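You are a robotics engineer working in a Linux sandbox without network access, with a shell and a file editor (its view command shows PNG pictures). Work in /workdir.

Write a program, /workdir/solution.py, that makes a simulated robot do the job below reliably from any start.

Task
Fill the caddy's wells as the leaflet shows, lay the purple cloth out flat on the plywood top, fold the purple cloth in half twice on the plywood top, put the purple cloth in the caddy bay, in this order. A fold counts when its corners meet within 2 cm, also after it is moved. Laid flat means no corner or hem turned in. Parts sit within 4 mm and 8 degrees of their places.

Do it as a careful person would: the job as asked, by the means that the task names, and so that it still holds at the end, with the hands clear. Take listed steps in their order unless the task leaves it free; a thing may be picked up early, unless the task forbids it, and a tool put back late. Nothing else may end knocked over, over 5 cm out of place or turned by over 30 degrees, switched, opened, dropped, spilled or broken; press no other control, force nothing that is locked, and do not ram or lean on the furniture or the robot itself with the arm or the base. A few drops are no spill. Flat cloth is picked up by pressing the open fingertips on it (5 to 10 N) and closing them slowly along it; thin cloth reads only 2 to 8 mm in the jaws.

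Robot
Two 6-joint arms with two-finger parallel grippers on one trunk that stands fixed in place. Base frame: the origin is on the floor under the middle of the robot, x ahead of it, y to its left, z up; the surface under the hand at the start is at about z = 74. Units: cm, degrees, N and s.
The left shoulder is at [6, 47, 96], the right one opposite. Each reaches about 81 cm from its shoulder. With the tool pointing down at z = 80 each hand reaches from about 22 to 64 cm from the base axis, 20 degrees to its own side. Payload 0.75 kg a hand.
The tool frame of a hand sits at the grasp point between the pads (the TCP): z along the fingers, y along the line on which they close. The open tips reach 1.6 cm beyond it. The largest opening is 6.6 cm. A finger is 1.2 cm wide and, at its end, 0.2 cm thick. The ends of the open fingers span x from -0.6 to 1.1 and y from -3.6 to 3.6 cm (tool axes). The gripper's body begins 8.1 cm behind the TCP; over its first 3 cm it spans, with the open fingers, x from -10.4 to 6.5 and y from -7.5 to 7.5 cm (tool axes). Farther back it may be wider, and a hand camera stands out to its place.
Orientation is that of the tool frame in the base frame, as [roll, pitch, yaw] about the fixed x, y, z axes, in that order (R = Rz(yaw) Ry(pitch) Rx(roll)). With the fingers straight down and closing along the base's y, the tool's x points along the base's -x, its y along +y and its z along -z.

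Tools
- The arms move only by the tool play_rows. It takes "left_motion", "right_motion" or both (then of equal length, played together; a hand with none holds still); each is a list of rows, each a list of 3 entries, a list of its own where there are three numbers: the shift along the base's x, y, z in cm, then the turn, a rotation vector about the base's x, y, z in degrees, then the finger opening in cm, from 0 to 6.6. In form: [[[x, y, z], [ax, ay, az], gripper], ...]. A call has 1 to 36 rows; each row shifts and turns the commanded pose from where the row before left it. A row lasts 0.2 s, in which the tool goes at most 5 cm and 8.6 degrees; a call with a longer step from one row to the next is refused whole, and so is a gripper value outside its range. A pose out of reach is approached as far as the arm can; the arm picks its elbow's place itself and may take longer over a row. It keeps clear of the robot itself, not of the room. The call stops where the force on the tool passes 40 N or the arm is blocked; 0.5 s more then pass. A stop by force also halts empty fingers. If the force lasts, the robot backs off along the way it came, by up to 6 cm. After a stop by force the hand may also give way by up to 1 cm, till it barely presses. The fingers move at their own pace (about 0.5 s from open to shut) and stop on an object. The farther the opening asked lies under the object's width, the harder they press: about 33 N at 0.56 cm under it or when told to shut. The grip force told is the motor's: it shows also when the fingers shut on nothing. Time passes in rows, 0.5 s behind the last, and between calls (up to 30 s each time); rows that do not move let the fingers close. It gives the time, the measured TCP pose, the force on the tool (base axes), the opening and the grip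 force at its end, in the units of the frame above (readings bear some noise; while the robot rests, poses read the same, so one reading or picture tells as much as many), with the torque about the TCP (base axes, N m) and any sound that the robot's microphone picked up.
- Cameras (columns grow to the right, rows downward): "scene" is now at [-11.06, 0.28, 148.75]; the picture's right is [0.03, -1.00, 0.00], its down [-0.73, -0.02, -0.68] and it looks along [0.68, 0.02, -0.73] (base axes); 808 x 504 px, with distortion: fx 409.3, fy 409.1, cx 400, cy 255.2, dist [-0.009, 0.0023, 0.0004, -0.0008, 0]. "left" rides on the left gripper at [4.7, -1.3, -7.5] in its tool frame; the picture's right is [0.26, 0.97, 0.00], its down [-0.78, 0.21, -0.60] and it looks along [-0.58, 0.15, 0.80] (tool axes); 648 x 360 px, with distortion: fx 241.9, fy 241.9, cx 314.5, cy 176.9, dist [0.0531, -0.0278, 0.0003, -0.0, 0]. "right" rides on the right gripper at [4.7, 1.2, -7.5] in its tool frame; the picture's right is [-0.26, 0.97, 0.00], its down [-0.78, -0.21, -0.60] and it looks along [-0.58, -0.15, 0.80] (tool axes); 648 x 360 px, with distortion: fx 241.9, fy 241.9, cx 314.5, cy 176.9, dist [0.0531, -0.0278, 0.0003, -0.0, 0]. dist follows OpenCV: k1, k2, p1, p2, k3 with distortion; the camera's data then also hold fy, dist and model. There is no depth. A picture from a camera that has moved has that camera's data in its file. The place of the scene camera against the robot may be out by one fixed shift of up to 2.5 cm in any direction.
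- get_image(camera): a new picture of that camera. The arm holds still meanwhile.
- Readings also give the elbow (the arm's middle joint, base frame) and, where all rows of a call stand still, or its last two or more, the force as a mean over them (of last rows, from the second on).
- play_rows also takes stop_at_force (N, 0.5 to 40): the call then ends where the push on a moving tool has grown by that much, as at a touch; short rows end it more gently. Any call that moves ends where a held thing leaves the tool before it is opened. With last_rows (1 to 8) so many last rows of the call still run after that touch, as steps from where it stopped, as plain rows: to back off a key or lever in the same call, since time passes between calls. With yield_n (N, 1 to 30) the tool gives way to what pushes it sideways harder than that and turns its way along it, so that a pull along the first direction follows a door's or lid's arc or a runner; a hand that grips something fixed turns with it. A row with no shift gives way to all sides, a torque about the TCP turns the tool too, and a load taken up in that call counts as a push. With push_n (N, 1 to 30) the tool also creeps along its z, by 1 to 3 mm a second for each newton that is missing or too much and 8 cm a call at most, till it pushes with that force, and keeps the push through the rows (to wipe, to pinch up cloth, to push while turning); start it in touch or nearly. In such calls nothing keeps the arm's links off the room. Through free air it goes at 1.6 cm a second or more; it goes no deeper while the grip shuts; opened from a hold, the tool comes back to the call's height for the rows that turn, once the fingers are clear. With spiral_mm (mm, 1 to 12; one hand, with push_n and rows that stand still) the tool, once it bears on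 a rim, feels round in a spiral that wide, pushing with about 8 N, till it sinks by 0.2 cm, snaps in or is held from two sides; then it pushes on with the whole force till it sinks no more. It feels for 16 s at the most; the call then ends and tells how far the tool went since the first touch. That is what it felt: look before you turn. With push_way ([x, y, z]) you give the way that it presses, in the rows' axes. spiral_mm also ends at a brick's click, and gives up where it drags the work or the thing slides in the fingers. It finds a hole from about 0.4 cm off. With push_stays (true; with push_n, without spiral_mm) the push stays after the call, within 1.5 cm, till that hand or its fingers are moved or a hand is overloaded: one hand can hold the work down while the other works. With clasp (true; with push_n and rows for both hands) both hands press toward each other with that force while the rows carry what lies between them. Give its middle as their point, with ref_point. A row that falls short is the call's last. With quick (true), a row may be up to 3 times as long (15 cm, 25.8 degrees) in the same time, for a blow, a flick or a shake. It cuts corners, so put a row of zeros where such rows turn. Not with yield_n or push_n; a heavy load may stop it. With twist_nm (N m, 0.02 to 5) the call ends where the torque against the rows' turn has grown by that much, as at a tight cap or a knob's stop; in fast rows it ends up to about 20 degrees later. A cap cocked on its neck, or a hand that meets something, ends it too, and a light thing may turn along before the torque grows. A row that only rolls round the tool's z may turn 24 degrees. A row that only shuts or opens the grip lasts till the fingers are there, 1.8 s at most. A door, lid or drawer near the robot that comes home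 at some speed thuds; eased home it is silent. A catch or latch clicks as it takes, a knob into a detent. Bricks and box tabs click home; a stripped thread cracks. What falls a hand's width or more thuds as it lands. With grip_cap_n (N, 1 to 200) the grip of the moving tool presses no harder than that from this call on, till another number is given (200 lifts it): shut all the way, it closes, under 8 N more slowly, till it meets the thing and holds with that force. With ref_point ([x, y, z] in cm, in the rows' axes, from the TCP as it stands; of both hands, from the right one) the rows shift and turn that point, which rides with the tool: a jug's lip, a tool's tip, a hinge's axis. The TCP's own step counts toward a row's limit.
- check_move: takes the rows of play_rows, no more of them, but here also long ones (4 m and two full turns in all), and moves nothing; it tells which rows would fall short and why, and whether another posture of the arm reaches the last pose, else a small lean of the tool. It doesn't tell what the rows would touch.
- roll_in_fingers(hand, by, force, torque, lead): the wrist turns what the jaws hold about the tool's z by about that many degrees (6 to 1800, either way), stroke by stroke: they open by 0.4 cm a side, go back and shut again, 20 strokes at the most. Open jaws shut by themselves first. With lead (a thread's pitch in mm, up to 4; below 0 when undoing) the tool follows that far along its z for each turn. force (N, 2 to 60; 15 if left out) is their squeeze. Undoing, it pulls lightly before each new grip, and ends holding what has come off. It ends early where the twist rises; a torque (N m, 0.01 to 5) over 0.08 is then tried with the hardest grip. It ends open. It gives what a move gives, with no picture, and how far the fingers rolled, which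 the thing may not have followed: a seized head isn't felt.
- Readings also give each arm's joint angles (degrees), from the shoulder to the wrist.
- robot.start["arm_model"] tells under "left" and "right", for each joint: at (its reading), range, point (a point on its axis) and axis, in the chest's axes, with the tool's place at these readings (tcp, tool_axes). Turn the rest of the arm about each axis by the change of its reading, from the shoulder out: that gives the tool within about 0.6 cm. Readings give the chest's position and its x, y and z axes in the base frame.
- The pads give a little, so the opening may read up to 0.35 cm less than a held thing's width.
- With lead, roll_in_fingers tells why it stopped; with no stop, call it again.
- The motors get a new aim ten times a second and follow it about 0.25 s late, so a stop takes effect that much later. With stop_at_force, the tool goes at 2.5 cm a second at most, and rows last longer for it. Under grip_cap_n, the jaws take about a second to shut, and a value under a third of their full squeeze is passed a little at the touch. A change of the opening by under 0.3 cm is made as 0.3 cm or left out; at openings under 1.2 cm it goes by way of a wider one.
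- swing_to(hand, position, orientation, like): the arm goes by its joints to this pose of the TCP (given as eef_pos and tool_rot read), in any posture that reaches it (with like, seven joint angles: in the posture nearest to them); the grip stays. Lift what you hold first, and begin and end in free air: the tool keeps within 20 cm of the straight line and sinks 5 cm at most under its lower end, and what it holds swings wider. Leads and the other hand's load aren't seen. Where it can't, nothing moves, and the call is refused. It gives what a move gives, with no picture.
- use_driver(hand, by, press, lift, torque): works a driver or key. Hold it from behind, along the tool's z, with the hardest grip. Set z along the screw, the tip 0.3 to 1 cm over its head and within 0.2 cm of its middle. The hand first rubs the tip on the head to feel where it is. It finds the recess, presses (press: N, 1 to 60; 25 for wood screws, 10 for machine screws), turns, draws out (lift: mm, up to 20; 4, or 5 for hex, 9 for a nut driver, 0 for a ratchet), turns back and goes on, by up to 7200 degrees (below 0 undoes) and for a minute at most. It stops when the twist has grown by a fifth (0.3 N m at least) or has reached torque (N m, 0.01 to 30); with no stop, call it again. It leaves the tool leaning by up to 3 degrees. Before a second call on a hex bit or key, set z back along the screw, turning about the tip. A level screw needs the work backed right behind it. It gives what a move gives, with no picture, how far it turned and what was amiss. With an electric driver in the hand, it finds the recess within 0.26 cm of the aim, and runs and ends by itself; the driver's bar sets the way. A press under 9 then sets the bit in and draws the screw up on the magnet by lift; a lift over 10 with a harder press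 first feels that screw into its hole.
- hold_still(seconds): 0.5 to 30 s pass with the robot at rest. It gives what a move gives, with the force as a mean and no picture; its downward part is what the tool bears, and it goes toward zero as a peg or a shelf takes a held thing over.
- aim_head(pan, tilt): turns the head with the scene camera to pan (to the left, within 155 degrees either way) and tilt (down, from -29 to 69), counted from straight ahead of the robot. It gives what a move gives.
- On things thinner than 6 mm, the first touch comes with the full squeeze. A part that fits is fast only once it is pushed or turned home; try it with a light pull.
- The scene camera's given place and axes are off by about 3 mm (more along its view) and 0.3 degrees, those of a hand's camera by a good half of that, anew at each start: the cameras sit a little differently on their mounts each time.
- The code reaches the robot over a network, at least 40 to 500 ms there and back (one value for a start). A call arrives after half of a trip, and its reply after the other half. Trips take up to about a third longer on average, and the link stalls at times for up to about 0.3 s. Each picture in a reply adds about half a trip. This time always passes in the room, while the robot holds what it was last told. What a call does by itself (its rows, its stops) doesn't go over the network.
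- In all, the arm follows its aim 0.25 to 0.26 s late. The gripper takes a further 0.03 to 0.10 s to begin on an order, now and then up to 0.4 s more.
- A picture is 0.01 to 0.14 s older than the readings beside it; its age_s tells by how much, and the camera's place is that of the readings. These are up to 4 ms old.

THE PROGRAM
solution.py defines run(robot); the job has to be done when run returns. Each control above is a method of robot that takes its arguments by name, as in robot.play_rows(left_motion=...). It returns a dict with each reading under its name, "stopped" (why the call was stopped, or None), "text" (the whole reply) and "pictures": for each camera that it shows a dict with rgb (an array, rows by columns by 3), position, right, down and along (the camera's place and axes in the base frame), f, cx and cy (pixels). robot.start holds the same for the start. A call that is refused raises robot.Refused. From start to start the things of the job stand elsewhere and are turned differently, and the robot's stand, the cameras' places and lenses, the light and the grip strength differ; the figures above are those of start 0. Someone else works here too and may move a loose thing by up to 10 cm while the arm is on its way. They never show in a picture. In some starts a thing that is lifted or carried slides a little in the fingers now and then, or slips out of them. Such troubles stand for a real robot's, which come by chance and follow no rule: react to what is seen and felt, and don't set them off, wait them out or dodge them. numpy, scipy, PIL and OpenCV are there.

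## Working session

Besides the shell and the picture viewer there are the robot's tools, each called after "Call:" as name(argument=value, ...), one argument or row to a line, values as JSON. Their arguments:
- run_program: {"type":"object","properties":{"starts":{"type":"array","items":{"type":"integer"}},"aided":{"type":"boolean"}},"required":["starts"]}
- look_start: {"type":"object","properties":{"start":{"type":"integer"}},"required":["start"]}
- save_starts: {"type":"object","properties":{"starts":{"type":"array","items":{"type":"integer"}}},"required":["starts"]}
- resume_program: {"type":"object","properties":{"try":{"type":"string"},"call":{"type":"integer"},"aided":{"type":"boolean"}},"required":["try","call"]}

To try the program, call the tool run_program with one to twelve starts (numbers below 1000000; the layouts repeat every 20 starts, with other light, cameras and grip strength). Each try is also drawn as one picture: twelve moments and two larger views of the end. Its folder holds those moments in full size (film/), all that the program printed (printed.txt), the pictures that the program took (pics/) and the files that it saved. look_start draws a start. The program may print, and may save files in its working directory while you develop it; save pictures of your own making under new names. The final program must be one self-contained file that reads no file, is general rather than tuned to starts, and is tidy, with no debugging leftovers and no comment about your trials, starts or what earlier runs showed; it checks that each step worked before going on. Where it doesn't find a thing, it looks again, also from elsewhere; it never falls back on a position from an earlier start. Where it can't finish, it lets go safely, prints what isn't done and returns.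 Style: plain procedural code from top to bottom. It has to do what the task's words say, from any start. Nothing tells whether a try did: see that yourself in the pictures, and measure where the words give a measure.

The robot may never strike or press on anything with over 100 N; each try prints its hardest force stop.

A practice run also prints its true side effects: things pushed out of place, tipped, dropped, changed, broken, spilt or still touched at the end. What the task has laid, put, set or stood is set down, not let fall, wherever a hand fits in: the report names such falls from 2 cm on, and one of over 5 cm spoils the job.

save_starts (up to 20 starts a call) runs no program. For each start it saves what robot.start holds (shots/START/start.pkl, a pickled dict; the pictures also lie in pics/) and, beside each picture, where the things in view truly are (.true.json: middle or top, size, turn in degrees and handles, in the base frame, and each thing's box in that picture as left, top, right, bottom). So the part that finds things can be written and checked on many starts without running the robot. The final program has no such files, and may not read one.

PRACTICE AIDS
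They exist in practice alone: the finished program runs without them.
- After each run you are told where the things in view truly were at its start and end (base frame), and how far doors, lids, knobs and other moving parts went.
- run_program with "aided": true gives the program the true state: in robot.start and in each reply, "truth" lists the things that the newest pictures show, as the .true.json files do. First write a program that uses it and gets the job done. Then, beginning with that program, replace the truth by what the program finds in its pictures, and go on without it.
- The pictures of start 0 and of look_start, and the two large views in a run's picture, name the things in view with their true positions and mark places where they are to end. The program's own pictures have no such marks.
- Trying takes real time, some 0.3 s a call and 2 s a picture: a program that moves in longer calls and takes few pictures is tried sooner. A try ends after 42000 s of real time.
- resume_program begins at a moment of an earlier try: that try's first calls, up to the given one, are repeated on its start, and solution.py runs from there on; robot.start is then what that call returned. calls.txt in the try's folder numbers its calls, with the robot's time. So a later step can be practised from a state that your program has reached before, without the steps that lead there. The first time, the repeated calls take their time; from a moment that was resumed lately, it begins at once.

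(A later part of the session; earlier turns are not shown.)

```bash
cd /workdir && cat src/packet.py src/clothsee.py
```

```text
# -------------------------------------- the second fold, and into the bay

# All layers of a folded cloth are held only by their faces, where they stand out over the top's left edge.
HEM_OVERHANG, JAWS_OUT, FACE_LEAN, FACE_OPENING = 2.0, 0.25, 75, 6.0
# The upper half is laid so much longer than the lower, for it creeps back when the cloth is carried.
UPPER_LEAD = 0.35
# The way of the fingertips in the second fold: as shares of their reach from its line, along and up, and the tool's lean.
TURNING = ((0.8, 0.27, 50), (0.5, 0.55, 25), (0.0, 0.82, -5), (-0.5, 0.62, -35), (-0.88, 0.28, -45))
# How far right of the bay's middle the folded cloth's edge is seen when it lies in the middle.
SEEN_IN_BAY = 8.65


def folded_box(outline):
    """Middle, yaw (within 45 degrees) and the sides along x and y of the rectangle that fits the outline."""
    yaw = wrap(cv2.minAreaRect(outline.astype(np.float32))[2], 90)
    low, high = np.percentile(turned(outline, -yaw), [4, 96], axis=0)
    return turned((low + high) / 2, yaw), yaw, high - low


def fitted_box(points, box):
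    """The box made to fit these points of its rim; a side that they don't show stays where it is."""
    middle, yaw, size = box

    def misses(values, scale):
        local = turned(points - middle, -yaw - values[4])
        gaps = np.c_[values[:2] - local, local - values[2:4]]
        ranked = np.sort(gaps, 1)
        return np.r_[ranked[:, 3] * (ranked[:, 2] < -1.0), 0.3 * scale * (values - np.r_[-size / 2, size / 2, 0])]

    values = np.r_[-size / 2, size / 2, 0]
    for scale in (1.0, 0.3):
        values = least_squares(misses, values, args=(scale,), loss="cauchy", f_scale=scale).x
    return middle + turned((values[:2] + values[2:4]) / 2, yaw + values[4]), yaw + values[4], values[2:4] - values[:2]


def box_from_above(job, box, azimuth=0):
    """The box of the folded cloth as the left hand's camera sees it, or None; and the picture. Of a strip it sees the open side."""
    outline, seen, cam = close_outline(job, "left", box[0] + [5.0 if box[2][1] > 22 else -0.5, 0], 33, tool_rot(azimuth))
    if seen.sum() < 60:
        return None, cam
    if seen.mean() > 0.9:
        box = folded_box(outline)
    box = fitted_box(outline[seen], box)
    note("box", box, seen.mean())
    return box, cam


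def box_on_top(job):
    """The box of the folded cloth as the head sees it, or None."""
    outline = look_at_cloth(job)
    return None if outline is None else folded_box(outline)


def measured_box(job, expected):
    """The box from above and the picture; where the cloth doesn't lie as expected, the head looks for it first."""
    box, cam = box_from_above(job, expected)
    if box is None or np.abs(box[2] - expected[2]).max() > 2 or np.linalg.norm(box[0] - expected[0]) > 4:
        box = box_on_top(job)
        note("LOOK AGAIN", expected, box)
        if box is not None:
            box, cam = box_from_above(job, box)
    return box, cam


def edge_place(job, box):
    """The place on the top's left edge where the folded cloth is pushed over it."""
    x = max(box[0][0], 35.0, near_edge(job) + 10)
    return np.array([x, left_edge(job, x)])


def hang_over_edge(job, box, quarters, overhang):
    """Turn the folded cloth by so many quarter turns and push its left end over the top's edge. Gives its box there and the edge's y, or None."""
    length, (x, edge) = box[2][1], edge_place(job, box)
    for count in range(-quarters, 4):
        (middle, yaw, size), turns_left = box, max(-count, 0)
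        swing, end = 100 * (turns_left > 0), np.array([x, edge + overhang - 7 - 6 * turns_left])
        shove(job, middle + turned([0, length / 2 - 7], yaw + swing), yaw, swing - yaw, end)
        box, cam = measured_box(job, (end + [0, 7 - length / 2], 0.0, size))
        if box is None or abs(box[2][1] - length) > 4:
            return None
        middle, yaw, size = box
        if turns_left:
            _gaps(job, "turned")  # DEV
            continue
        box = (middle + turned([0, (length - size[1]) / 2], yaw), yaw, np.array([size[0], length]))
        edge = edge_in_hand(job, cam, middle[0], 9.5)
        note("overhang", box[0][1] + length / 2 - edge, yaw, "seen", middle[1] + size[1] / 2 - edge); _gaps(job, "shoved")
        if abs(box[0][1] + length / 2 - edge - overhang) < 0.37 + 0.11 * count and abs(yaw) < 4 + count:
            return box, edge
    return None


def face_pose(job, xy, height, yaw, lean, slant):
    """The pose with the fingertips at this place, pointing down and to the right by lean and away from the robot by slant."""
    rot = rot_z(yaw) @ rot_x(-lean) @ tool_rot(0, slant)
    return at_height(xy, job["table"] + height) - rot @ TIP, rot


def below_rim(job, spot, gap, height, yaw, lean, slant):
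    """The pose with the lower of the open fingertips this far outside the top's edge, and this high."""
    pos, rot = face_pose(job, spot + [0, gap + 0.5 * abs(math.sin(math.radians(slant)))], height, yaw, lean, slant)
    return pos - rot[:, 1] * FACE_OPENING / 2, rot


def grip_faces(job, spot, *attitude):
    """Shut the left hand on the cloth that stands out at this spot of the edge, the lower finger rising along the top's side."""
    cross_to(job, "left", below_rim(job, spot, 4, 2.5, *attitude), FACE_OPENING)
    move(job, "left", [below_rim(job, spot, 4, -2.3, *attitude)], step=2.5)
    arrive(job, {"left": below_rim(job, spot, 1.2, -2.3, *attitude)}, 0.25, 2, step=1.5)
    low = below_rim(job, spot, JAWS_OUT, -1.9, *attitude)
    move(job, "left", [low], step=0.6, rest=1)
    _flaps(job, "open", ["left"], attitude[0], True)  # DEV
    drift = face_pose(job, spot + [0, JAWS_OUT], 0.4, *attitude)[0] - low[0]
    play(job, "left", [(drift / 5, np.zeros(3), grip) for grip in (5.0, 4.0, 3.0, 2.0, 1.0)] + still_rows(0, 2), grip_cap_n=200)
    _flaps(job, "shut", ["left"], attitude[0], True)  # DEV
    return THINNEST_HOLD < job["left"]["opening"] < 2.0


def easiest(job, choices, poses_of):
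    """The choice whose poses are least awkward for the left hand; each choice begins with its own cost."""
    costs = [choice[0] + sum(max(awkwardness(job, "left", pose, 1.0) - 5, 0) for pose in poses_of(*choice[1:])) for choice in choices]
    note("easiest", min(costs), choices[int(np.argmin(costs))])
    return choices[int(np.argmin(costs))][1:]


def release_faces(job, way):
    """Open the fingers a little and draw them off the cloth along way, level at first."""
    set_grip(job, "left", job["left"]["opening"] + 1.3)
    pose = aimed_pose(job, "left")
    move(job, "left", [(pose[0] + at_height(way * far, high), pose[1]) for far, high in ((1.5, 0.5), (3.0, 2.5), (3.0, 8))], step=1.5)


def take_by_faces(job, box, quarters, overhang, across, slants):
    """Push the folded cloth over the edge and grip it there, so far across from its middle line. Gives its box and the hand's slant, or None."""
    for turns in (quarters, 0, 0):
        placed = hang_over_edge(job, box, turns, overhang)
        if placed is None:
            return None
        box, edge = placed
        along, line = direction(box[1] + 90), box[0] + turned([across, 0], box[1])
        spot = line + along * (edge - line[1]) / along[1]
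        choices = [(0.3 * abs(lean - FACE_LEAN) + 0.1 * slant, lean, slant) for lean in range(45, 81, 5) for slant in slants]
        lean, slant = easiest(job, choices, lambda lean, slant: [below_rim(job, spot, 4, -2.3, box[1], lean, slant)])
        if grip_faces(job, spot, box[1], lean, slant):
            return box, slant
        release_faces(job, along)
    return None


def resting_corner(job, middle, yaw):
    """Where the head sees the far corner of the strip's right end, in the strip's axes."""
    outline = outline_of(scene_look(job), job["table"] + 0.2)
    points = np.zeros((0, 2)) if outline is None else turned(outline - middle, -yaw)
    return np.array([edge_along(points, 0, HALF / 2, 4 - HALF, 3), edge_along(points, 1, -HALF, 3.5, 3)])


def fold_again(job, box):
    """Turn the strip's left half over onto its right half. Gives the box where it should then lie, or None."""
    taken = take_by_faces(job, box, 0, HEM_OVERHANG, 1.0, (0, 10, 20))
    if taken is None:
        return None
    (middle, yaw, size), slant = taken
    along, tips = direction(yaw + 90), fingertips(job, "left")[:2]
    reach = (tips - middle) @ along
    line, corner = tips - reach * along, resting_corner(job, middle, yaw)
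    arc = [face_pose(job, line + along * far * reach, high * reach, yaw, lean, slant) for far, high, lean in TURNING]
    carry(job, {"left": arc[:3]}, step=2.2, rest=1)
    drift = turned(np.nan_to_num(resting_corner(job, middle, yaw) - corner), yaw)
    note("DRIFT", drift); _flaps(job, "arc 2", ["left"], yaw)
    held = carry(job, {"left": [(pos + at_height(drift, 0), rot) for pos, rot in arc[3:]]}, step=2.2)
    arrive(job, {"left": face_pose(job, line + drift - along * (reach + UPPER_LEAD), 1.5, yaw, TURNING[-1][2], slant)}, 0.25, 2, step=1.5)
    _flaps(job, "laid 2", ["left"], yaw, True)  # DEV
    release_faces(job, -along)
    return (middle + drift - along * HALF / 2, yaw, np.array([size[0], HALF])) if held else None


def bay_middle(job):
    return caddy_point(job["caddy"], (BAY_END + WALL - CADDY_HALF[0]) / 2, 0, 0)[:2]


def leaning_pose(job, xy, height, yaw, lean, slant):
    """A face pose that leans more where the arm's reach demands it."""
    poses = [face_pose(job, xy, height, yaw, more, slant) for more in range(lean, 88, 3)]
    return max(poses, key=lambda pose: min(joint_margin(joints_at(job, "left", *pose)), 1))


def bay_path(job, grip, short, slant):
    """The poses in which the hanging cloth is set down at the bay's right side and laid back; grip is where it is held, from its middle."""
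    yaw, hanging = job["caddy"]["yaw"], HALF / 2 + grip[1] - 0.5
    end = bay_middle(job) + turned(grip + [0, short - 1.0], yaw)
    stops = ((12, hanging + 5.5, 12), (12, hanging + 1.2, 12), (7, hanging - 1.5, 20), (3.5, hanging - 4.5, 28), (1, 4.5 + 0.3 * short, 36), (0, 2.0 + 0.5 * short, 42))
    return [leaning_pose(job, end - direction(yaw + 90) * far, high, yaw, lean, slant) for far, high, lean in stops]


def put_in_bay(job, box, quarters):
    """Take the folded cloth by its open end, so many quarter turns from the left, and lay it in the bay. Gives whether the hand held it."""
    overhang, across = HEM_OVERHANG + 0.2, -1.8
    spot, grip = edge_place(job, box) + [across, 0], np.array([across, box[2][1] / 2 - overhang + JAWS_OUT])
    choices = [(0.1 * abs(slant) + 3 * short + 0.1 * math.degrees(math.asin(-bay_path(job, grip, short, slant)[1][1][1, 2])), short, slant)
               for short in (0, 1, 2, 3) for slant in range(-20, 41, 10)]
    short, slant = easiest(job, choices, lambda *choice: bay_path(job, grip, *choice) + [below_rim(job, spot, 4, -2.3, 0, 50, choice[1])])
    taken = take_by_faces(job, box, quarters, overhang, across, [slant])
    if taken is None:
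        return False
    (middle, yaw, _), _ = taken
    along, spot = direction(yaw + 90), fingertips(job, "left")[:2]
    note("grip", grip, turned(spot - middle, -yaw), short, slant)
    track_caddy(job, scene_look(job))
    path = [face_pose(job, spot - along * far, high, yaw, lean, slant) for far, high, lean in ((1.75, 5, 45), (6, 11.5, 22), (12, 18, 12))]
    laying = bay_path(job, turned(spot - middle, -yaw), short, slant)
    halfway = leaning_pose(job, np.mean([path[-1][0], laying[0][0]], 0)[:2], 18, yaw, 12, slant)
    held = carry(job, {"left": path + [halfway, laying[0]]}, step=3, rest=2)
    _flaps(job, "hung 3", ["left"], 0, True)  # DEV
    held = held and carry(job, {"left": laying[1:3]}, step=1.4, rest=1)
    _flaps(job, "landed 3", ["left"], 0, True)  # DEV
    held = held and carry(job, {"left": laying[3:]}, step=1.6, rest=2)
    _flaps(job, "laid 3", ["left"], 0, True)  # DEV
    release_faces(job, 0.6 * along)
    return held


def settle_in_bay(job, size):
    """Draw the folded cloth off the bay's left wall if it lies on that. Gives whether it then lies in the bay."""
    for tries_left in (2, 1, 0):
        box, _ = box_from_above(job, (bay_middle(job), job["caddy"]["yaw"], size), -90)
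        if box is None:
            return False
        right = box[0] - turned([0, box[2][1] / 2], box[1])
        offset = turned(right - bay_middle(job), -job["caddy"]["yaw"]) + [0, SEEN_IN_BAY]
        note("in bay", offset, box); _gaps(job, "bay")
        if not (tries_left and 1.2 < offset[1] < 8):
            break
        park(job, "left")
        way = direction(job["caddy"]["yaw"] - 90)
        slide(job, right - 2.5 * way, right + (offset[1] - 2.5) * way, "right", 1.3)
        park(job, "right")
    return np.abs(offset).max() < 2.3 and box[2].max() < 18.5


# -------------------------------------------------------- seeing the cloth

CLOTH_SIDE = 30.0


def neutral_of(cam):
    """The camera's colour cast, read from the grey things in the picture."""
    values = tints(cam, 0)[::3, ::3].reshape(-1, 2)
    neutral = np.zeros(2)
    for width in (0.2, 0.12, 0.08):
        near = values[np.linalg.norm(values - neutral, axis=1) < width]
        if len(near) > 100:
            neutral = np.median(near, 0)
    return neutral.astype(np.float32)


def purple_mask(cam):
    """The pixels of the largest purple thing in the picture."""
    red, blue = np.moveaxis(tints(cam, neutral_of(cam)), 2, 0)
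    loose = cv2.morphologyEx(((blue > 0.08) & (red > 0.03)).astype(np.uint8), cv2.MORPH_OPEN, np.ones((2, 2), np.uint8))
    loose = np.roll(loose, (-1, -1), (0, 1)) | loose
    loose &= ((blue > 0.08) & (red > 0.03))
    count, labels = cv2.connectedComponents(cv2.morphologyEx(loose, cv2.MORPH_CLOSE, np.ones((3, 3), np.uint8)))
    sure = np.bincount(labels[(blue > 0.3) & (red > 0.14) & (red < blue + 0.15)], minlength=count)
    sure[0] = 0
    return ndimage.binary_fill_holes((sure > max(40, 0.15 * sure.max()))[labels]).astype(np.uint8)


def outline_of(cam, z):
    """The cloth's outline on the level plane z: points 0.25 cm apart, anticlockwise; None if it isn't in view."""
    smooth = cv2.GaussianBlur(cv2.resize(purple_mask(cam) * 255, None, fx=3, fy=3, interpolation=cv2.INTER_LINEAR), (0, 0), 1.2)
    contours, _ = cv2.findContours((smooth > 110).astype(np.uint8), cv2.RETR_EXTERNAL, cv2.CHAIN_APPROX_NONE)
    if not contours:
        return None
    points = on_plane(cam, (max(contours, key=cv2.contourArea)[:, 0] - 1) / 3, z)[:, :2]
    if cv2.contourArea(points.astype(np.float32), True) < 0:
        points = points[::-1]
    points = ndimage.gaussian_filter1d(points, 1.5, axis=0, mode="wrap")
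    along = np.r_[0, np.cumsum(np.linalg.norm(np.roll(points, -1, 0) - points, axis=1))]
    steps = np.arange(0, along[-1], 0.25)
    return np.stack([np.interp(steps, along[:-1], points[:, k], period=along[-1]) for k in (0, 1)], 1)


def area_of(outline):
    return cv2.contourArea(outline.astype(np.float32))


def middle_of(outline):
    moments = cv2.moments(outline.astype(np.float32))
    return np.array([moments["m10"], moments["m01"]]) / max(moments["m00"], 1e-6)


def tips_of(outline, arm=3.5, bluntest=142):
    """The outline's outward corners: place, opening angle and the direction into the cloth."""
    span = int(arm / 0.25)
    ahead, behind = np.roll(outline, -span, 0) - outline, np.roll(outline, span, 0) - outline
    angle = np.degrees(np.arctan2(ahead[:, 0] * behind[:, 1] - ahead[:, 1] * behind[:, 0], np.sum(ahead * behind, 1))) % 360
    found = np.flatnonzero((angle == ndimage.minimum_filter1d(angle, span + 1, mode="wrap")) & (angle < bluntest))
    return [{"xy": outline[k], "angle": float(angle[k]), "inward": heading(ahead[k]) + angle[k] / 2, "index": int(k)}
            for k in found]


def squares_for(outline, seen):
    """Where the cloth would lie with its flaps opened, as middles and yaws: the likeliest first, then those nearly as likely."""
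    tangent = np.roll(outline, -4, 0) - np.roll(outline, 4, 0)
    tangent /= np.maximum(np.linalg.norm(tangent, axis=1, keepdims=True), 1e-6)
    half, found = CLOTH_SIDE / 2, []
    for yaw in np.arange(-45, 45, 1.0):
        points, along = turned(outline, -yaw), np.abs(turned(tangent, -yaw))
        choices = []
        for values, slant in zip(points.T, along.T):
            shifts = np.array([values.min() + half, values.max() - half])[:, None] + np.outer([1, -1], np.arange(-0.2, 1.5, 0.1))
            beyond = np.abs(values - shifts[..., None]) - half
            on_hems = 0.25 * np.sum(np.exp(-(beyond / 0.7) ** 2) * (slant < 0.3) * seen - np.clip(beyond - 0.8, 0, 3), -1)
            choices.append([(merits.max(), tried[np.argmax(merits)]) for merits, tried in zip(on_hems, shifts)])
        found += [(a + b, yaw, x, y) for a, x in choices[0] for b, y in choices[1]]
    found.sort(reverse=True)
    return [(turned([x, y], yaw), yaw) for score, yaw, x, y in found
            if score > found[0][0] - 5 and not 0 < abs(wrap(yaw - found[0][1], 90)) < 5]


def normals_of(outline, span=12):
    ahead = np.roll(outline, -span, 0) - np.roll(outline, span, 0)
    return turned(ahead / np.maximum(np.linalg.norm(ahead, axis=1, keepdims=True), 1e-6), -90)


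def lacks_of(outline, middle, yaw):
    """How far each point of the outline has to move outward to get to this square's hems."""
    points, normals = turned(outline - middle, -yaw), turned(normals_of(outline), -yaw)
    return np.maximum(np.min((CLOTH_SIDE / 2 - np.sign(normals) * points) / np.maximum(np.abs(normals), 1e-3), 1), 0)


def depths_in(outline, points):
    contour = outline.astype(np.float32)
    return np.array([cv2.pointPolygonTest(contour, (float(x), float(y)), True) for x, y in points])


def look_at_cloth(job):
    """The cloth's outline as the head sees it with the hands out of the way; None if it isn't found."""
    rot = tool_rot(np.clip(heading(-aimed_pose(job, "left")[1][:, 0]), -60, 60))
    cross_to(job, "left", (PARK["left"] + [4, 0, -2], rot), rest=2)
    resync(job, ["left"])
    cam = scene_look(job)
    return outline_of(cam, job["table"] + 0.2)


def close_outline(job, hand, target, distance, rot):
    """The cloth's outline in the hand's camera, which looks at target; which of its points are true edges; and the picture."""
    poses = [viewing_pose(job, hand, at_height(target, job["table"]), distance, tool_rot(heading(-rot[:, 0]), tilt))
             for tilt in sorted(range(-30, 41, 5), key=abs)]
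    cross_to(job, hand, max(poses, key=lambda pose: min(joint_margin(joints_at(job, hand, *pose)), 2)), FULL_OPEN, rest=2)
    resync(job, [hand])
    return outline_in_hand(job, hand)


def outline_in_hand(job, hand):
    cam = hand_look(job, hand)
    outline = outline_of(cam, job["table"] + 0.2)
    if outline is None:
        return np.zeros((0, 2)), np.zeros(0, bool), cam
    cam["hidden"] = cv2.dilate(cam["hidden"], np.ones((7, 7), np.uint8))
    seen = visible(cam, project(cam, np.c_[outline, np.full(len(outline), job["table"] + 0.2)]))
    return outline, ndimage.minimum_filter1d(seen, 5, mode="wrap"), cam


def edge_in_hand(job, cam, x, covered):
    """The y of the top's left edge at x, as this picture shows it to both sides of the cloth, which may cover so much of each."""
    expected, offsets = left_edge(job, x), np.arange(-3, 3.01, 0.1)
    places = lattice(x + np.r_[-13:-covered:0.3, covered:16:0.3], expected + offsets, [job["table"]])
    pixels = project(cam, places).reshape(-1, len(offsets), 2)
    pixels = pixels[visible(cam, pixels).all(1)]
    if len(pixels) < 8:
        note("edge unseen")
        return expected
    woodiness = np.median(sample(tints(cam, 0), pixels) @ unit(WOOD_TINT), 0)
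    fall = -ndimage.gaussian_filter1d(woodiness, 2, order=1)[10:-10]
    note("edge", offsets[10 + np.argmax(fall)], fall.max(), len(pixels))
    return expected + offsets[10 + np.argmax(fall)] * (fall.max() > 0.012)
```

```bash
cd /workdir && cat src/dev.py && cat t71.py && cat exp_k6.py tmp/exp_k6s.py && python3 t71.py 041 2>&1 | head -120
```

```text
# DEV-ONLY
import pickle as _pickle, time as _time
_REC = []
_T0 = _time.time()
_LOG = [None]
DEV_LIMIT = 380


def note(*a):
    if _LOG[0] is None:
        _LOG[0] = open('log.txt', 'a')
    t = _REC[-1]['t'] if _REC else 0
    print('[%d %.0f %.0f]' % (len([r for r in _REC if r['name'] != 'start']), t, _time.time() - _T0),
          *[np.round(x, 2).tolist() if isinstance(x, (np.ndarray, float, np.floating)) else x for x in a], file=_LOG[0], flush=True)


class _Spy:
    def __init__(self, robot):
        self._r = robot
        self.start = robot.start
        self.Refused = robot.Refused
        self.truth = {}
        self._f = open('rec.pkl', 'wb')
        self._keep('start', {}, robot.start)

    def _keep(self, name, k, r):
        d = {a: b for a, b in r.items() if a != 'pictures'}
        d['pictures'] = {c: {a: b for a, b in p.items() if a != 'rgb'} for c, p in (r.get('pictures') or {}).items()}
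        rec = dict(name=name, args=k, reply=d, t=r.get('t', _REC[-1]['t'] if _REC else 0), real=_time.time() - _T0)
        for t in r.get('truth') or []:
            self.truth[t['name']] = t
        _REC.append(rec)
        _pickle.dump(rec, self._f)
        self._f.flush()

    def __getattr__(self, name):
        fn = getattr(self._r, name)

        def call(**k):
            r = fn(**k)
            self._keep(name, k, r)
            return r
        return call


_NAMES = {'tin': 'wax tin', 'blue': 'pocket lube can', 'green': 'tyre sealant bottle', 'red': 'chrome polish bottle', 'teal': 'visor spray bottle', 'orange': 'touch-up paint bottle', 'white': 'spare bulb case'}


def _shift(job):
    if 'shift' not in job:
        T = job['robot'].truth
        if 'care kit caddy' not in T: return np.zeros(3)
        job['shift'] = job['caddy']['pos'] - at_height(T['care kit caddy']['centre'], 74)
    return job['shift']


def part_error(job, name, pos, rot):
    t = job['robot'].truth.get(_NAMES[name])
    if not t: return None
    return (pos + rot[:, 2] * PARTS[name][-1][2] / 2 - _shift(job) - t['centre']).round(2).tolist(), t['tilt'], round(wrap(heading(rot[:, 0]) - t['yaw'] - 90, part_symmetry(name) or 1e-3))


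def well_error(job, name):
    T = job['robot'].truth
    if _NAMES[name] not in T or 'care kit caddy' not in T: return None
    t, c = T[_NAMES[name]], T['care kit caddy']
    local = rot_z(-c['yaw'] - 90) @ (np.array(t['centre']) - c['centre']) - [*WELLS[name][0], PARTS[name][-1][2] / 2 - 1.1]
    return local.round(2).tolist(), t['tilt'], round(wrap(t['yaw'] - c['yaw'], part_symmetry(name) or 1e-3)), 'caddy', c['centre'][:2], c['yaw']


_LAYOUTS = {0: [45.9, 27.6], 1: [45.6, 29.3], 2: [45.5, 37.0], 3: [39.1, 26.7], 4: [45.1, 33.6], 5: [37.9, 32.3], 6: [42.4, 11.0], 7: [36.8, 22.0], 8: [52.5, 27.5], 9: [46.6, 23.2], 10: [47.3, 30.5], 11: [46.6, 36.1], 12: [46.9, 21.9], 13: [53.2, 22.3], 14: [48.6, 28.3], 15: [36.0, 13.9], 16: [48.1, 30.4], 17: [47.9, 20.8], 18: [43.3, 26.2], 19: [51.8, 28.7]}


def _layout(job):
    t = job['robot'].truth.get('purple cloth')
    return min(_LAYOUTS, key=lambda k: np.linalg.norm(np.subtract(_LAYOUTS[k], t['centre'][:2]))) if t else 0


def _corners(job):
    t = job['robot'].truth.get('purple cloth')
    return None if not t else np.array(t['own_corners']) + _shift(job)


def _see(job, share, span, idle):
    c = _corners(job)
    if c is None: return note('SEE', share, span, idle)
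    t = job['robot'].truth['purple cloth']
    note('SEE', share, span, idle, 'open', t['lies_open'], 'top', t['top_z'], c.round(1), 'sides', np.linalg.norm(c - np.roll(c, 1, 0), axis=1).round(1))


def _spots(job, spots):
    c = _corners(job)
    if c is None: return
    for h, s in spots.items():
        d = np.linalg.norm(c[:, :2] - s, axis=1)
        note('SPOT', h, s, 'to corners', d.round(2))


def _gaps(job, tag):
    c = _corners(job)
    if c is None: return
    note('GAPS', tag, [round(float(np.linalg.norm(c[i] - c[j])), 1) for i, j in ((0, 1), (2, 3), (0, 3), (1, 2), (0, 2), (1, 3))], c.round(1), 'top', job['robot'].truth['purple cloth']['top_z'])


def _peek(job, tag, hands=()):
    for h in hands: hand_look(job, h)
    scene_look(job)
    _gaps(job, tag)
    note('PEEK', tag, [(h, fingertips(job, h).round(1).tolist(), job[h]['opening']) for h in HANDS])


def _closeups(job, hand, xy, yaw, tag):
    rot = pinch_rot(job, hand, xy, yaw, range(0, 360, 15))[1]
    close_outline(job, hand, xy, 22, rot)
    _gaps(job, tag)


def _flaps(job, tag, hands, yaw, look=False):
    if look:
        for h in hands: hand_look(job, h)
        scene_look(job)
    c = _corners(job)
    if c is None: return
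    for h in hands:
        tip = fingertips(job, h)
        local = np.c_[turned(c[:, :2] - tip[:2], -yaw), c[:, 2] - 74.1]
        near = np.argsort(np.linalg.norm(local[:, :2], axis=1))[:2] if len(hands) > 1 else range(4)
        note('FLAPS', tag, h, 'tip', tip.round(1), 'hold', job[h]['opening'], ' '.join('%s%s' % ('ABCD'[k], local[k].round(1).tolist()) for k in sorted(near)), 'top', job['robot'].truth['purple cloth']['top_z'])


def _corner_truth(job, xy):
    c = _corners(job)
    if c is None: return
    k = np.argmin(np.linalg.norm(c[:, :2] - xy, axis=1))
    note('   true', 'ABCD'[k], 'off %.2f high %.1f' % (np.linalg.norm(c[k, :2] - xy), c[k, 2] - 74.1), c[k, :2] - xy)


def _curling(job, edge):
    hand_look(job, 'left')
    c = _corners(job)
    pos, rot = tool_pose(job, 'left')
    outer = pos + rot @ (TIP + [0, job['left']['opening'] / 2, 0])
    note('CURLING outer', outer - [0, edge, 74], 'force', job['left']['force'], 'corner', c is not None and c[np.argmax(c[:, 1])] - [outer[0], edge, 74.1],
         'edge err', job['robot'].truth and edge - _shift(job)[1] - job['robot'].truth.get('plywood top', {'top': [0, np.nan]})['top'][1] - 65)
# per run: history of corner defects, pinches, cures
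import re,ast,glob,sys,numpy as np
def arr(l): return np.array(ast.literal_eval(re.search(r'\[\[.*?\]\]',l).group(0)))
SQ=np.array([[1,1],[-1,1],[-1,-1],[1,-1]])*14.8
def defects(c):
    best=None
    for S in (SQ,SQ[::-1]):
        for drop in range(4):
            k=[i for i in range(4) if i!=drop]
            a=c[k,:2]-c[k,:2].mean(0);b=S[k]-S[k].mean(0)
            z=np.sum((a@[1,1j])*np.conj(b@[1,1j]));z/=abs(z)
            P=((S-S[k].mean(0))@[1,1j])*z+c[k,:2].mean(0)@[1,1j]
            e=np.abs(P-c[:,:2]@[1,1j])
            if best is None or e[k].sum()<best[0]: best=(e[k].sum(),e)
    return best[1]
if __name__=='__main__':
  for d in sorted(sum([glob.glob('runs/%s_start*'%r) for r in sys.argv[1:]],[])):
    try: L=open(d+'/log.txt').read().split('\n')
    except: continue
    c=None;s='';last=''
    for l in L:
        if ' SEE ' in l and '[[' in l:
            c=arr(l);last=l
        elif ' gathered ' in l and c is not None and l.count('(')==1 and 'FLAPS' not in l:
            g=ast.literal_eval(l[l.index('[('):])[0];dd=np.linalg.norm(c[:,:2]-g[0][:2],axis=1);k=dd.argmin()
            s+=' P%s(%.1f,h%.2f)'%('ABCD'[k],dd[k],g[1])
        elif ' comb ' in l and 'FLAPS' not in l:
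            p=ast.literal_eval(re.search(r'\[[^\[]*\]',l[l.index('comb'):]).group(0));k=np.linalg.norm(c[:,:2]-p,axis=1).argmin();s+=' comb%s[%.1f,%.1f]'%('ABCD'[k],defects(c)[k],c[k,2]-74.1)
        elif 'FLAPS over' in l: s+=' edge'+str(defects(c).round(1).tolist())
        elif 'GAPS flat' in l:
            c=arr(l);e=defects(c);s+='\n    FLAT t=%s '%l.split()[1]+' '.join('%s %.1f/%.1f'%('ABCD'[k],e[k],c[k,2]-74.1) for k in range(4))+'\n   '
        elif 'GAPS fold1' in l:
            g=sorted(ast.literal_eval(re.search(r'fold1 (\[.*?\])',l).group(1)));s+=' F1 %s'%g[:2]
        elif 'GAPS end' in l:
            g=ast.literal_eval(re.search(r'end (\[.*?\])',l).group(1));s+=' END %.1f'%max(g)
    print(d[5:],s)


DEV_LIMIT = 1250


def _variant(job):
    note('LAYOUT', _layout(job))
    return dict(skip=False)


DEV_LIMIT = 950


def _variant(job):
    note('LAYOUT', _layout(job))
    return dict(skip=True)
041_start101  PD(5.1,h0.78) PB(3.2,h0.51) PD(6.6,h0.39) PB(4.6,h0.39) PD(3.4,h0.23) edge[12.6, 1.0, 0.3, 0.8]
    FLAT t=721 A 0.1/0.0 B 1.1/0.0 C 0.1/0.0 D 0.2/0.0
    F1 [0.4, 0.7] END 2.1
041_start102  END 20.2
041_start103  PD(1.4,h0.80) PB(3.2,h1.06) PD(0.9,h0.83) PA(0.8,h0.26) PC(2.4,h0.90) PB(1.5,h0.19) PB(1.6,h0.38) PD(2.4,h0.22) edge[0.5, 4.5, 0.6, 0.1] edge[0.4, 4.7, 0.4, 0.3] edge[0.7, 4.4, 0.5, 0.6] edge[0.8, 1.7, 0.5, 0.6]
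    FLAT t=1214 A 0.9/1.4 B 0.6/0.0 C 0.1/0.0 D 0.6/0.1
    F1 [1.0, 1.1] END 1.7
041_start107  PD(3.5,h0.24) PC(2.9,h0.24) PA(5.9,h0.84) PC(3.0,h0.24) PB(2.7,h0.24) PD(2.7,h0.20)
    FLAT t=881 A 0.3/0.0 B 0.3/0.2 C 0.3/0.4 D 1.0/0.0
    F1 [0.7, 2.3] END 0.8
041_start108  END 20.9
041_start109  PD(2.6,h0.18)
    FLAT t=480 A 0.1/0.0 B 1.0/0.0 C 0.2/0.0 D 0.3/0.1
    F1 [0.7, 0.9] END 1.2
041_start111  END 19.2
041_start112  PD(1.9,h0.87) PB(2.0,h0.25)
    FLAT t=521 A 0.4/0.0 B 0.8/0.1 C 0.1/0.0 D 0.4/0.1
    F1 [28.9, 28.9] END 41.3
041_start113  PD(2.6,h0.25) PB(2.8,h0.23)
    FLAT t=644 A 0.1/0.2 B 0.2/0.0 C 0.4/0.0 D 0.1/0.3
    F1 [0.5, 0.5] END 1.0
041_start115  PD(1.7,h0.39) PB(3.8,h0.22) PD(2.5,h0.27) edge[0.4, 0.9, 0.5, 8.9]
    FLAT t=702 A 0.1/0.0 B 1.7/0.0 C 0.4/0.0 D 0.4/0.0
    F1 [0.5, 2.2] END 3.1
041_start116  PD(4.7,h0.27) PB(2.4,h0.24) edge[1.8, 3.8, 5.5, 8.3]
    FLAT t=744 A 0.2/0.0 B 0.3/0.0 C 0.4/0.0 D 0.2/0.1
    F1 [0.5, 0.6] END 0.8
041_start119  PD(1.6,h0.75) edge[6.2, 2.1, 1.0, 2.1]
    FLAT t=749 A 0.1/0.0 B 0.1/0.0 C 0.0/0.0 D 0.3/0.0
    F1 [0.4, 0.5] END 0.8
```

```bash
cd /workdir && python3 t71.py 030 031 036 037 2>&1 | cut -c1-260 | head -150
```

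```text
030_start0  PD(2.2,h0.16)
    FLAT t=128 A 0.2/0.0 B 0.3/0.0 C 0.1/0.0 D 1.0/0.1
    F1 [1.5, 2.3]
030_start1  PD(5.2,h0.80) PB(2.9,h0.17) PD(1.9,h0.70) PC(2.8,h0.28) edge[0.2, 7.9, 0.5, 0.4]
    FLAT t=442 A 0.3/0.0 B 1.8/2.1 C 0.5/0.8 D 0.2/0.0
    F1 [2.7, 8.3]
030_start10  PD(2.3,h0.23)
    FLAT t=285 A 0.1/0.1 B 0.3/0.2 C 0.1/0.1 D 0.1/0.0
    F1 [0.4, 0.6]
030_start12  PD(2.8,h0.94) PB(7.4,h0.84) PD(1.7,h0.17)
    FLAT t=195 A 0.2/0.0 B 0.3/0.0 C 0.2/0.0 D 1.0/0.0
    F1 [1.2, 4.1]
030_start15  PD(1.5,h0.89) PB(2.4,h0.26)
    FLAT t=178 A 0.0/0.0 B 0.0/0.0 C 0.1/0.0 D 0.9/0.5
    F1 [1.0, 2.1]
030_start16  PD(4.5,h0.20) PC(2.7,h0.35) edge[0.0, 12.8, 0.8, 0.8]
    FLAT t=356 A 0.3/0.0 B 0.1/0.0 C 0.2/0.7 D 0.3/0.0
    F1 [2.4, 7.8]
030_start17  PD(3.8,h0.78) PB(2.6,h0.22) PD(2.9,h0.22)
    FLAT t=195 A 0.2/0.5 B 0.2/0.0 C 0.1/0.1 D 0.6/0.0
    F1 [0.4, 0.6]
030_start2  PD(0.7,h0.36) PB(2.6,h0.24) edge[6.5, 1.9, 1.0, 2.8] edge[0.1, 0.1, 0.2, 3.4] edge[0.2, 0.1, 0.1, 3.1] edge[0.2, 0.1, 0.1, 3.0] edge[0.1, 0.1, 0.1, 2.6] edge[0.1, 0.1, 0.1, 2.7]
030_start4  PD(2.8,h0.24) PB(3.2,h0.33) PD(2.9,h0.24)
    FLAT t=345 A 0.1/0.0 B 0.2/0.0 C 0.1/0.0 D 0.6/0.3
    F1 [4.2, 5.2]
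030_start6  PD(4.4,h0.32) PB(2.2,h0.23)
    FLAT t=175 A 0.1/0.0 B 0.9/1.5 C 0.2/0.0 D 0.3/0.0
    F1 [0.4, 0.9]
030_start7  PD(3.6,h0.28) PB(3.1,h0.87) PC(2.5,h0.87) PB(0.1,h0.81) PD(5.4,h0.25) PA(7.1,h0.28) PD(6.3,h0.37) PB(2.1,h0.90) PA(3.0,h0.28) PD(3.0,h0.28)
030_start8  PD(3.2,h0.83) PB(2.4,h0.22)
    FLAT t=204 A 0.2/0.0 B 0.1/0.1 C 0.1/0.0 D 0.3/0.0
    F1 [1.6, 4.5]
031_start41  PD(5.5,h0.63) PB(2.8,h0.24)
    FLAT t=150 A 0.5/0.0 B 0.2/0.0 C 0.2/0.0 D 0.1/0.2
    F1 [24.9, 27.8]
    FLAT t=298 A 0.2/0.0 B 0.1/0.0 C 1.1/0.0 D 0.1/0.2
    F1 [22.8, 28.4]
    FLAT t=390 A 0.1/0.0 B 0.1/0.0 C 1.1/0.0 D 0.1/0.2
    F1 [23.7, 24.1]
    FLAT t=510 A 0.0/0.0 B 0.2/0.0 C 1.1/0.0 D 0.2/0.3
    F1 [24.2, 24.4]
    FLAT t=618 A 0.1/0.0 B 0.5/0.0 C 0.7/0.0 D 0.3/0.2
    F1 [24.6, 25.2] END 39.4
031_start42  PD(0.7,h0.56) PB(2.8,h0.33) PD(1.3,h0.33) edge[1.8, 7.3, 4.6, 3.4] edge[0.2, 2.2, 0.1, 0.3] END 41.9
031_start43  PD(1.4,h0.84) PB(3.0,h0.84) PD(5.6,h0.22) PC(2.4,h0.25) edge[2.4, 4.7, 2.3, 15.7] edge[0.1, 7.8, 0.4, 0.6] END 41.5
031_start45  PD(2.9,h0.86) PA(2.8,h0.28) PD(5.7,h0.38) PC(2.7,h0.24) edge[1.4, 3.4, 2.0, 12.2] edge[0.1, 6.1, 0.3, 0.2]
    FLAT t=519 A 0.2/0.2 B 0.2/0.0 C 0.1/0.5 D 0.6/0.0
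    F1 [1.5, 1.7] combB[0.2,0.0] END 2.9
031_start47  PD(3.6,h0.26) PB(5.1,h0.42) PD(1.8,h0.22)
    FLAT t=186 A 0.1/0.0 B 0.7/0.4 C 0.2/0.0 D 0.3/0.1
    F1 [24.8, 25.4] combD[1.3,0.0]
    FLAT t=358 A 0.1/0.1 B 0.8/0.4 C 0.1/0.0 D 0.1/0.0
    F1 [1.2, 1.3] combA[0.1,0.1] PD(12.8,h0.57) PD(9.4,h0.78) PB(9.2,h1.29) PD(6.9,h0.82) PC(8.7,h0.86) PC(3.7,h0.52) PC(7.5,h0.82) PC(4.8,h0.67) END 6.6
031_start49  PD(2.5,h0.18)
    FLAT t=171 A 0.1/0.0 B 0.6/0.0 C 0.2/0.4 D 0.3/0.3
    F1 [2.0, 2.5] PA(3.0,h0.77)
    FLAT t=299 A 0.2/0.8 B 0.2/0.0 C 0.1/0.4 D 0.4/0.1
    F1 [2.1, 2.9] PA(2.3,h0.22)
    FLAT t=527 A 0.1/0.3 B 0.3/0.0 C 0.1/0.0 D 0.0/0.4
    F1 [2.0, 2.0] combB[0.3,0.0] END 3.8
031_start51  PD(2.8,h0.27) PB(0.5,h0.70) edge[0.1, 5.7, 0.1, 0.2]
    FLAT t=309 A 0.1/0.0 B 0.5/0.0 C 0.1/0.0 D 0.1/0.0
    F1 [0.4, 0.9] combB[0.5,0.0] PA(12.5,h0.83) PD(6.6,h0.67) PC(4.7,h0.78) PD(5.8,h0.72) PC(5.9,h0.78) PC(3.0,h0.45) PD(6.9,h0.34) PC(5.0,h0.83) END 19.3
031_start53  PD(2.4,h0.24)
    FLAT t=261 A 0.3/0.4 B 0.1/0.1 C 0.0/0.0 D 0.2/0.0
    F1 [0.6, 1.1] combB[0.1,0.1] END 1.5
031_start54  PD(2.9,h0.27) PB(2.4,h0.00) PB(3.1,h0.82) PC(3.7,h0.75) PA(3.2,h0.24) combB[3.1,1.6] edge[0.3, 4.1, 0.3, 0.4] combB[3.0,1.7] END 41.1
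031_start56  PD(4.4,h0.32) PA(1.0,h0.25) PD(2.9,h0.36) PC(2.0,h1.10) PB(3.8,h0.00) PB(3.3,h0.00) PB(2.5,h0.27) PA(3.2,h0.27)
    FLAT t=342 A 0.6/0.7 B 0.2/0.9 C 0.8/0.6 D 1.2/0.0
    F1 [1.0, 1.3] combD[1.2,0.0] END 2.8
031_start58  PD(2.8,h0.23) PB(3.2,h0.76) PD(2.8,h0.23)
    FLAT t=197 A 0.2/0.0 B 0.8/0.8 C 0.2/0.0 D 0.4/0.1
    F1 [1.8, 1.8] combA[0.2,0.0] END 3.7
031_start59  PD(1.5,h0.31) PB(3.4,h0.39) PD(2.7,h0.27)
    FLAT t=300 A 0.1/0.0 B 0.7/0.1 C 0.1/0.0 D 0.1/0.2
    F1 [2.2, 2.5] PB(2.7,h0.23) edge[0.2, 8.4, 0.1, 0.1]
    FLAT t=523 A 0.4/0.6 B 1.1/1.0 C 0.7/0.0 D 0.3/0.0
    F1 [0.7, 3.4] combA[0.4,0.6] END 3.7
036_start61  PD(5.7,h0.85) PB(3.1,h0.55) PD(5.4,h0.30) PC(2.1,h0.20) PA(3.2,h0.25) edge[0.2, 7.3, 0.1, 0.2]
    FLAT t=771 A 0.5/0.6 B 2.5/2.2 C 0.4/0.6 D 0.1/0.0
    F1 [0.7, 3.3] END 4.0
036_start62  PD(1.1,h0.37) PB(2.3,h0.24) combD[0.8,1.3] edge[0.1, 0.1, 0.0, 1.0]
    FLAT t=673 A 0.2/0.0 B 0.1/0.0 C 0.0/0.2 D 0.5/1.2
    F1 [0.2, 1.7] END 2.5
036_start64  PD(2.8,h0.26) PB(3.0,h0.26)
    FLAT t=433 A 0.2/0.0 B 0.1/0.0 C 0.0/0.0 D 0.7/0.1
    F1 [0.6, 0.7] END 1.4
036_start66  PD(4.3,h0.99) PB(2.6,h0.26) PA(2.9,h0.26) PB(1.9,h0.20) edge[8.5, 3.6, 2.1, 1.6]
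    FLAT t=860 A 0.2/0.2 B 0.1/0.0 C 0.2/0.0 D 0.6/0.0
    F1 [0.5, 0.6] END 1.3
036_start67  END 21.8
036_start72  PD(2.7,h0.31) PB(3.1,h0.20) PB(2.2,h0.75) PD(6.0,h0.88) PB(2.1,h0.19) edge[2.5, 1.1, 0.3, 1.0]
    FLAT t=721 A 0.4/0.0 B 1.6/0.0 C 0.2/0.0 D 0.6/0.2
    F1 [1.1, 3.7] END 2.5
037_start81  PD(3.7,h0.24) PC(6.3,h0.42) PC(5.6,h0.35) PB(6.7,h0.42) PA(3.4,h0.00) PA(3.4,h0.24) PD(4.3,h0.24) PC(2.7,h0.00) PC(2.3,h0.24) PA(3.9,h0.21) PB(4.1,h0.32) PC(1.6,h0.32) END 29.4
037_start82  PD(2.6,h0.35) PB(4.3,h0.20) PC(4.0,h0.23) edge[3.9, 2.7, 3.5, 10.2] combD[4.1,0.9]
    FLAT t=497 A 0.4/0.0 B 0.7/1.5 C 0.3/0.0 D 2.3/1.8
    F1 [3.8, 4.0] END 28.9
037_start83  PD(5.1,h0.44) PA(6.3,h0.30) PD(2.6,h0.29) PC(6.0,h0.00) PC(6.0,h0.23) PB(4.4,h0.85)
    FLAT t=406 A 0.1/0.0 B 0.5/0.1 C 0.4/0.0 D 1.6/0.2
    F1 [0.6, 1.0] END 30.0
037_start84  PD(4.9,h0.00) PD(5.0,h0.27) PB(4.4,h0.23) PC(3.6,h0.19)
    FLAT t=233 A 0.3/0.0 B 0.3/0.0 C 0.4/0.3 D 0.7/0.1
    F1 [0.7, 0.9] END 29.9
037_start85  PD(4.5,h0.32) PB(6.2,h0.00) PB(6.4,h0.18) PD(4.6,h0.36) edge[0.0, 0.4, 0.4, 15.6]
    FLAT t=376 A 0.3/0.9 B 0.4/0.3 C 0.3/0.0 D 0.9/0.0
    F1 [0.6, 0.8] END 30.1
037_start87  PD(4.9,h0.77) PA(5.9,h0.00) PA(5.9,h0.36) PC(4.9,h0.29)
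    FLAT t=329 A 0.4/1.3 B 0.1/0.4 C 0.5/0.0 D 1.0/0.0
    F1 [0.4, 1.5] END 29.6
037_start88  PD(5.0,h0.24) PA(4.3,h0.81) PD(5.1,h0.68) PD(5.1,h0.20) PB(4.8,h0.20) PD(5.0,h0.20) END 37.2
037_start89  PD(5.7,h0.27) PD(6.1,h0.00) PD(5.9,h0.76) PB(2.9,h0.04) PB(2.8,h0.27) PD(6.5,h0.19) PA(2.1,h0.46) PD(5.6,h0.46) PB(6.3,h0.27) END 38.9
037_start91  PD(6.0,h0.19) PD(7.9,h0.80) PB(6.4,h0.32) PC(1.3,h0.86) PD(4.7,h0.77) PA(6.7,h0.22) edge[2.3, 4.8, 2.5, 10.7] END 41.1
037_start92  PD(3.4,h0.18) PB(9.9,h0.22) PD(5.0,h0.26) edge[2.1, 0.3, 2.4, 13.9] edge[0.7, 2.4, 8.1, 1.7] END 41.6
037_start94  PD(4.4,h0.74) PB(4.6,h0.19) PD(4.9,h0.10) PC(4.2,h0.24) PA(4.8,h0.31) edge[0.5, 0.8, 0.3, 3.6]
    FLAT t=431 A 0.2/0.0 B 0.6/0.0 C 0.4/0.1 D 2.8/2.8
    F1 [0.2, 3.2] END 29.8
037_start96  PD(5.9,h0.25) PB(6.4,h0.28) PD(4.2,h0.22) PA(7.2,h0.67) PC(3.4,h0.64) PC(2.4,h0.28) PA(4.9,h0.22) PB(1.4,h0.34) combC[0.9,1.6] edge[0.3, 0.3, 0.4, 1.0] END 41.3
```

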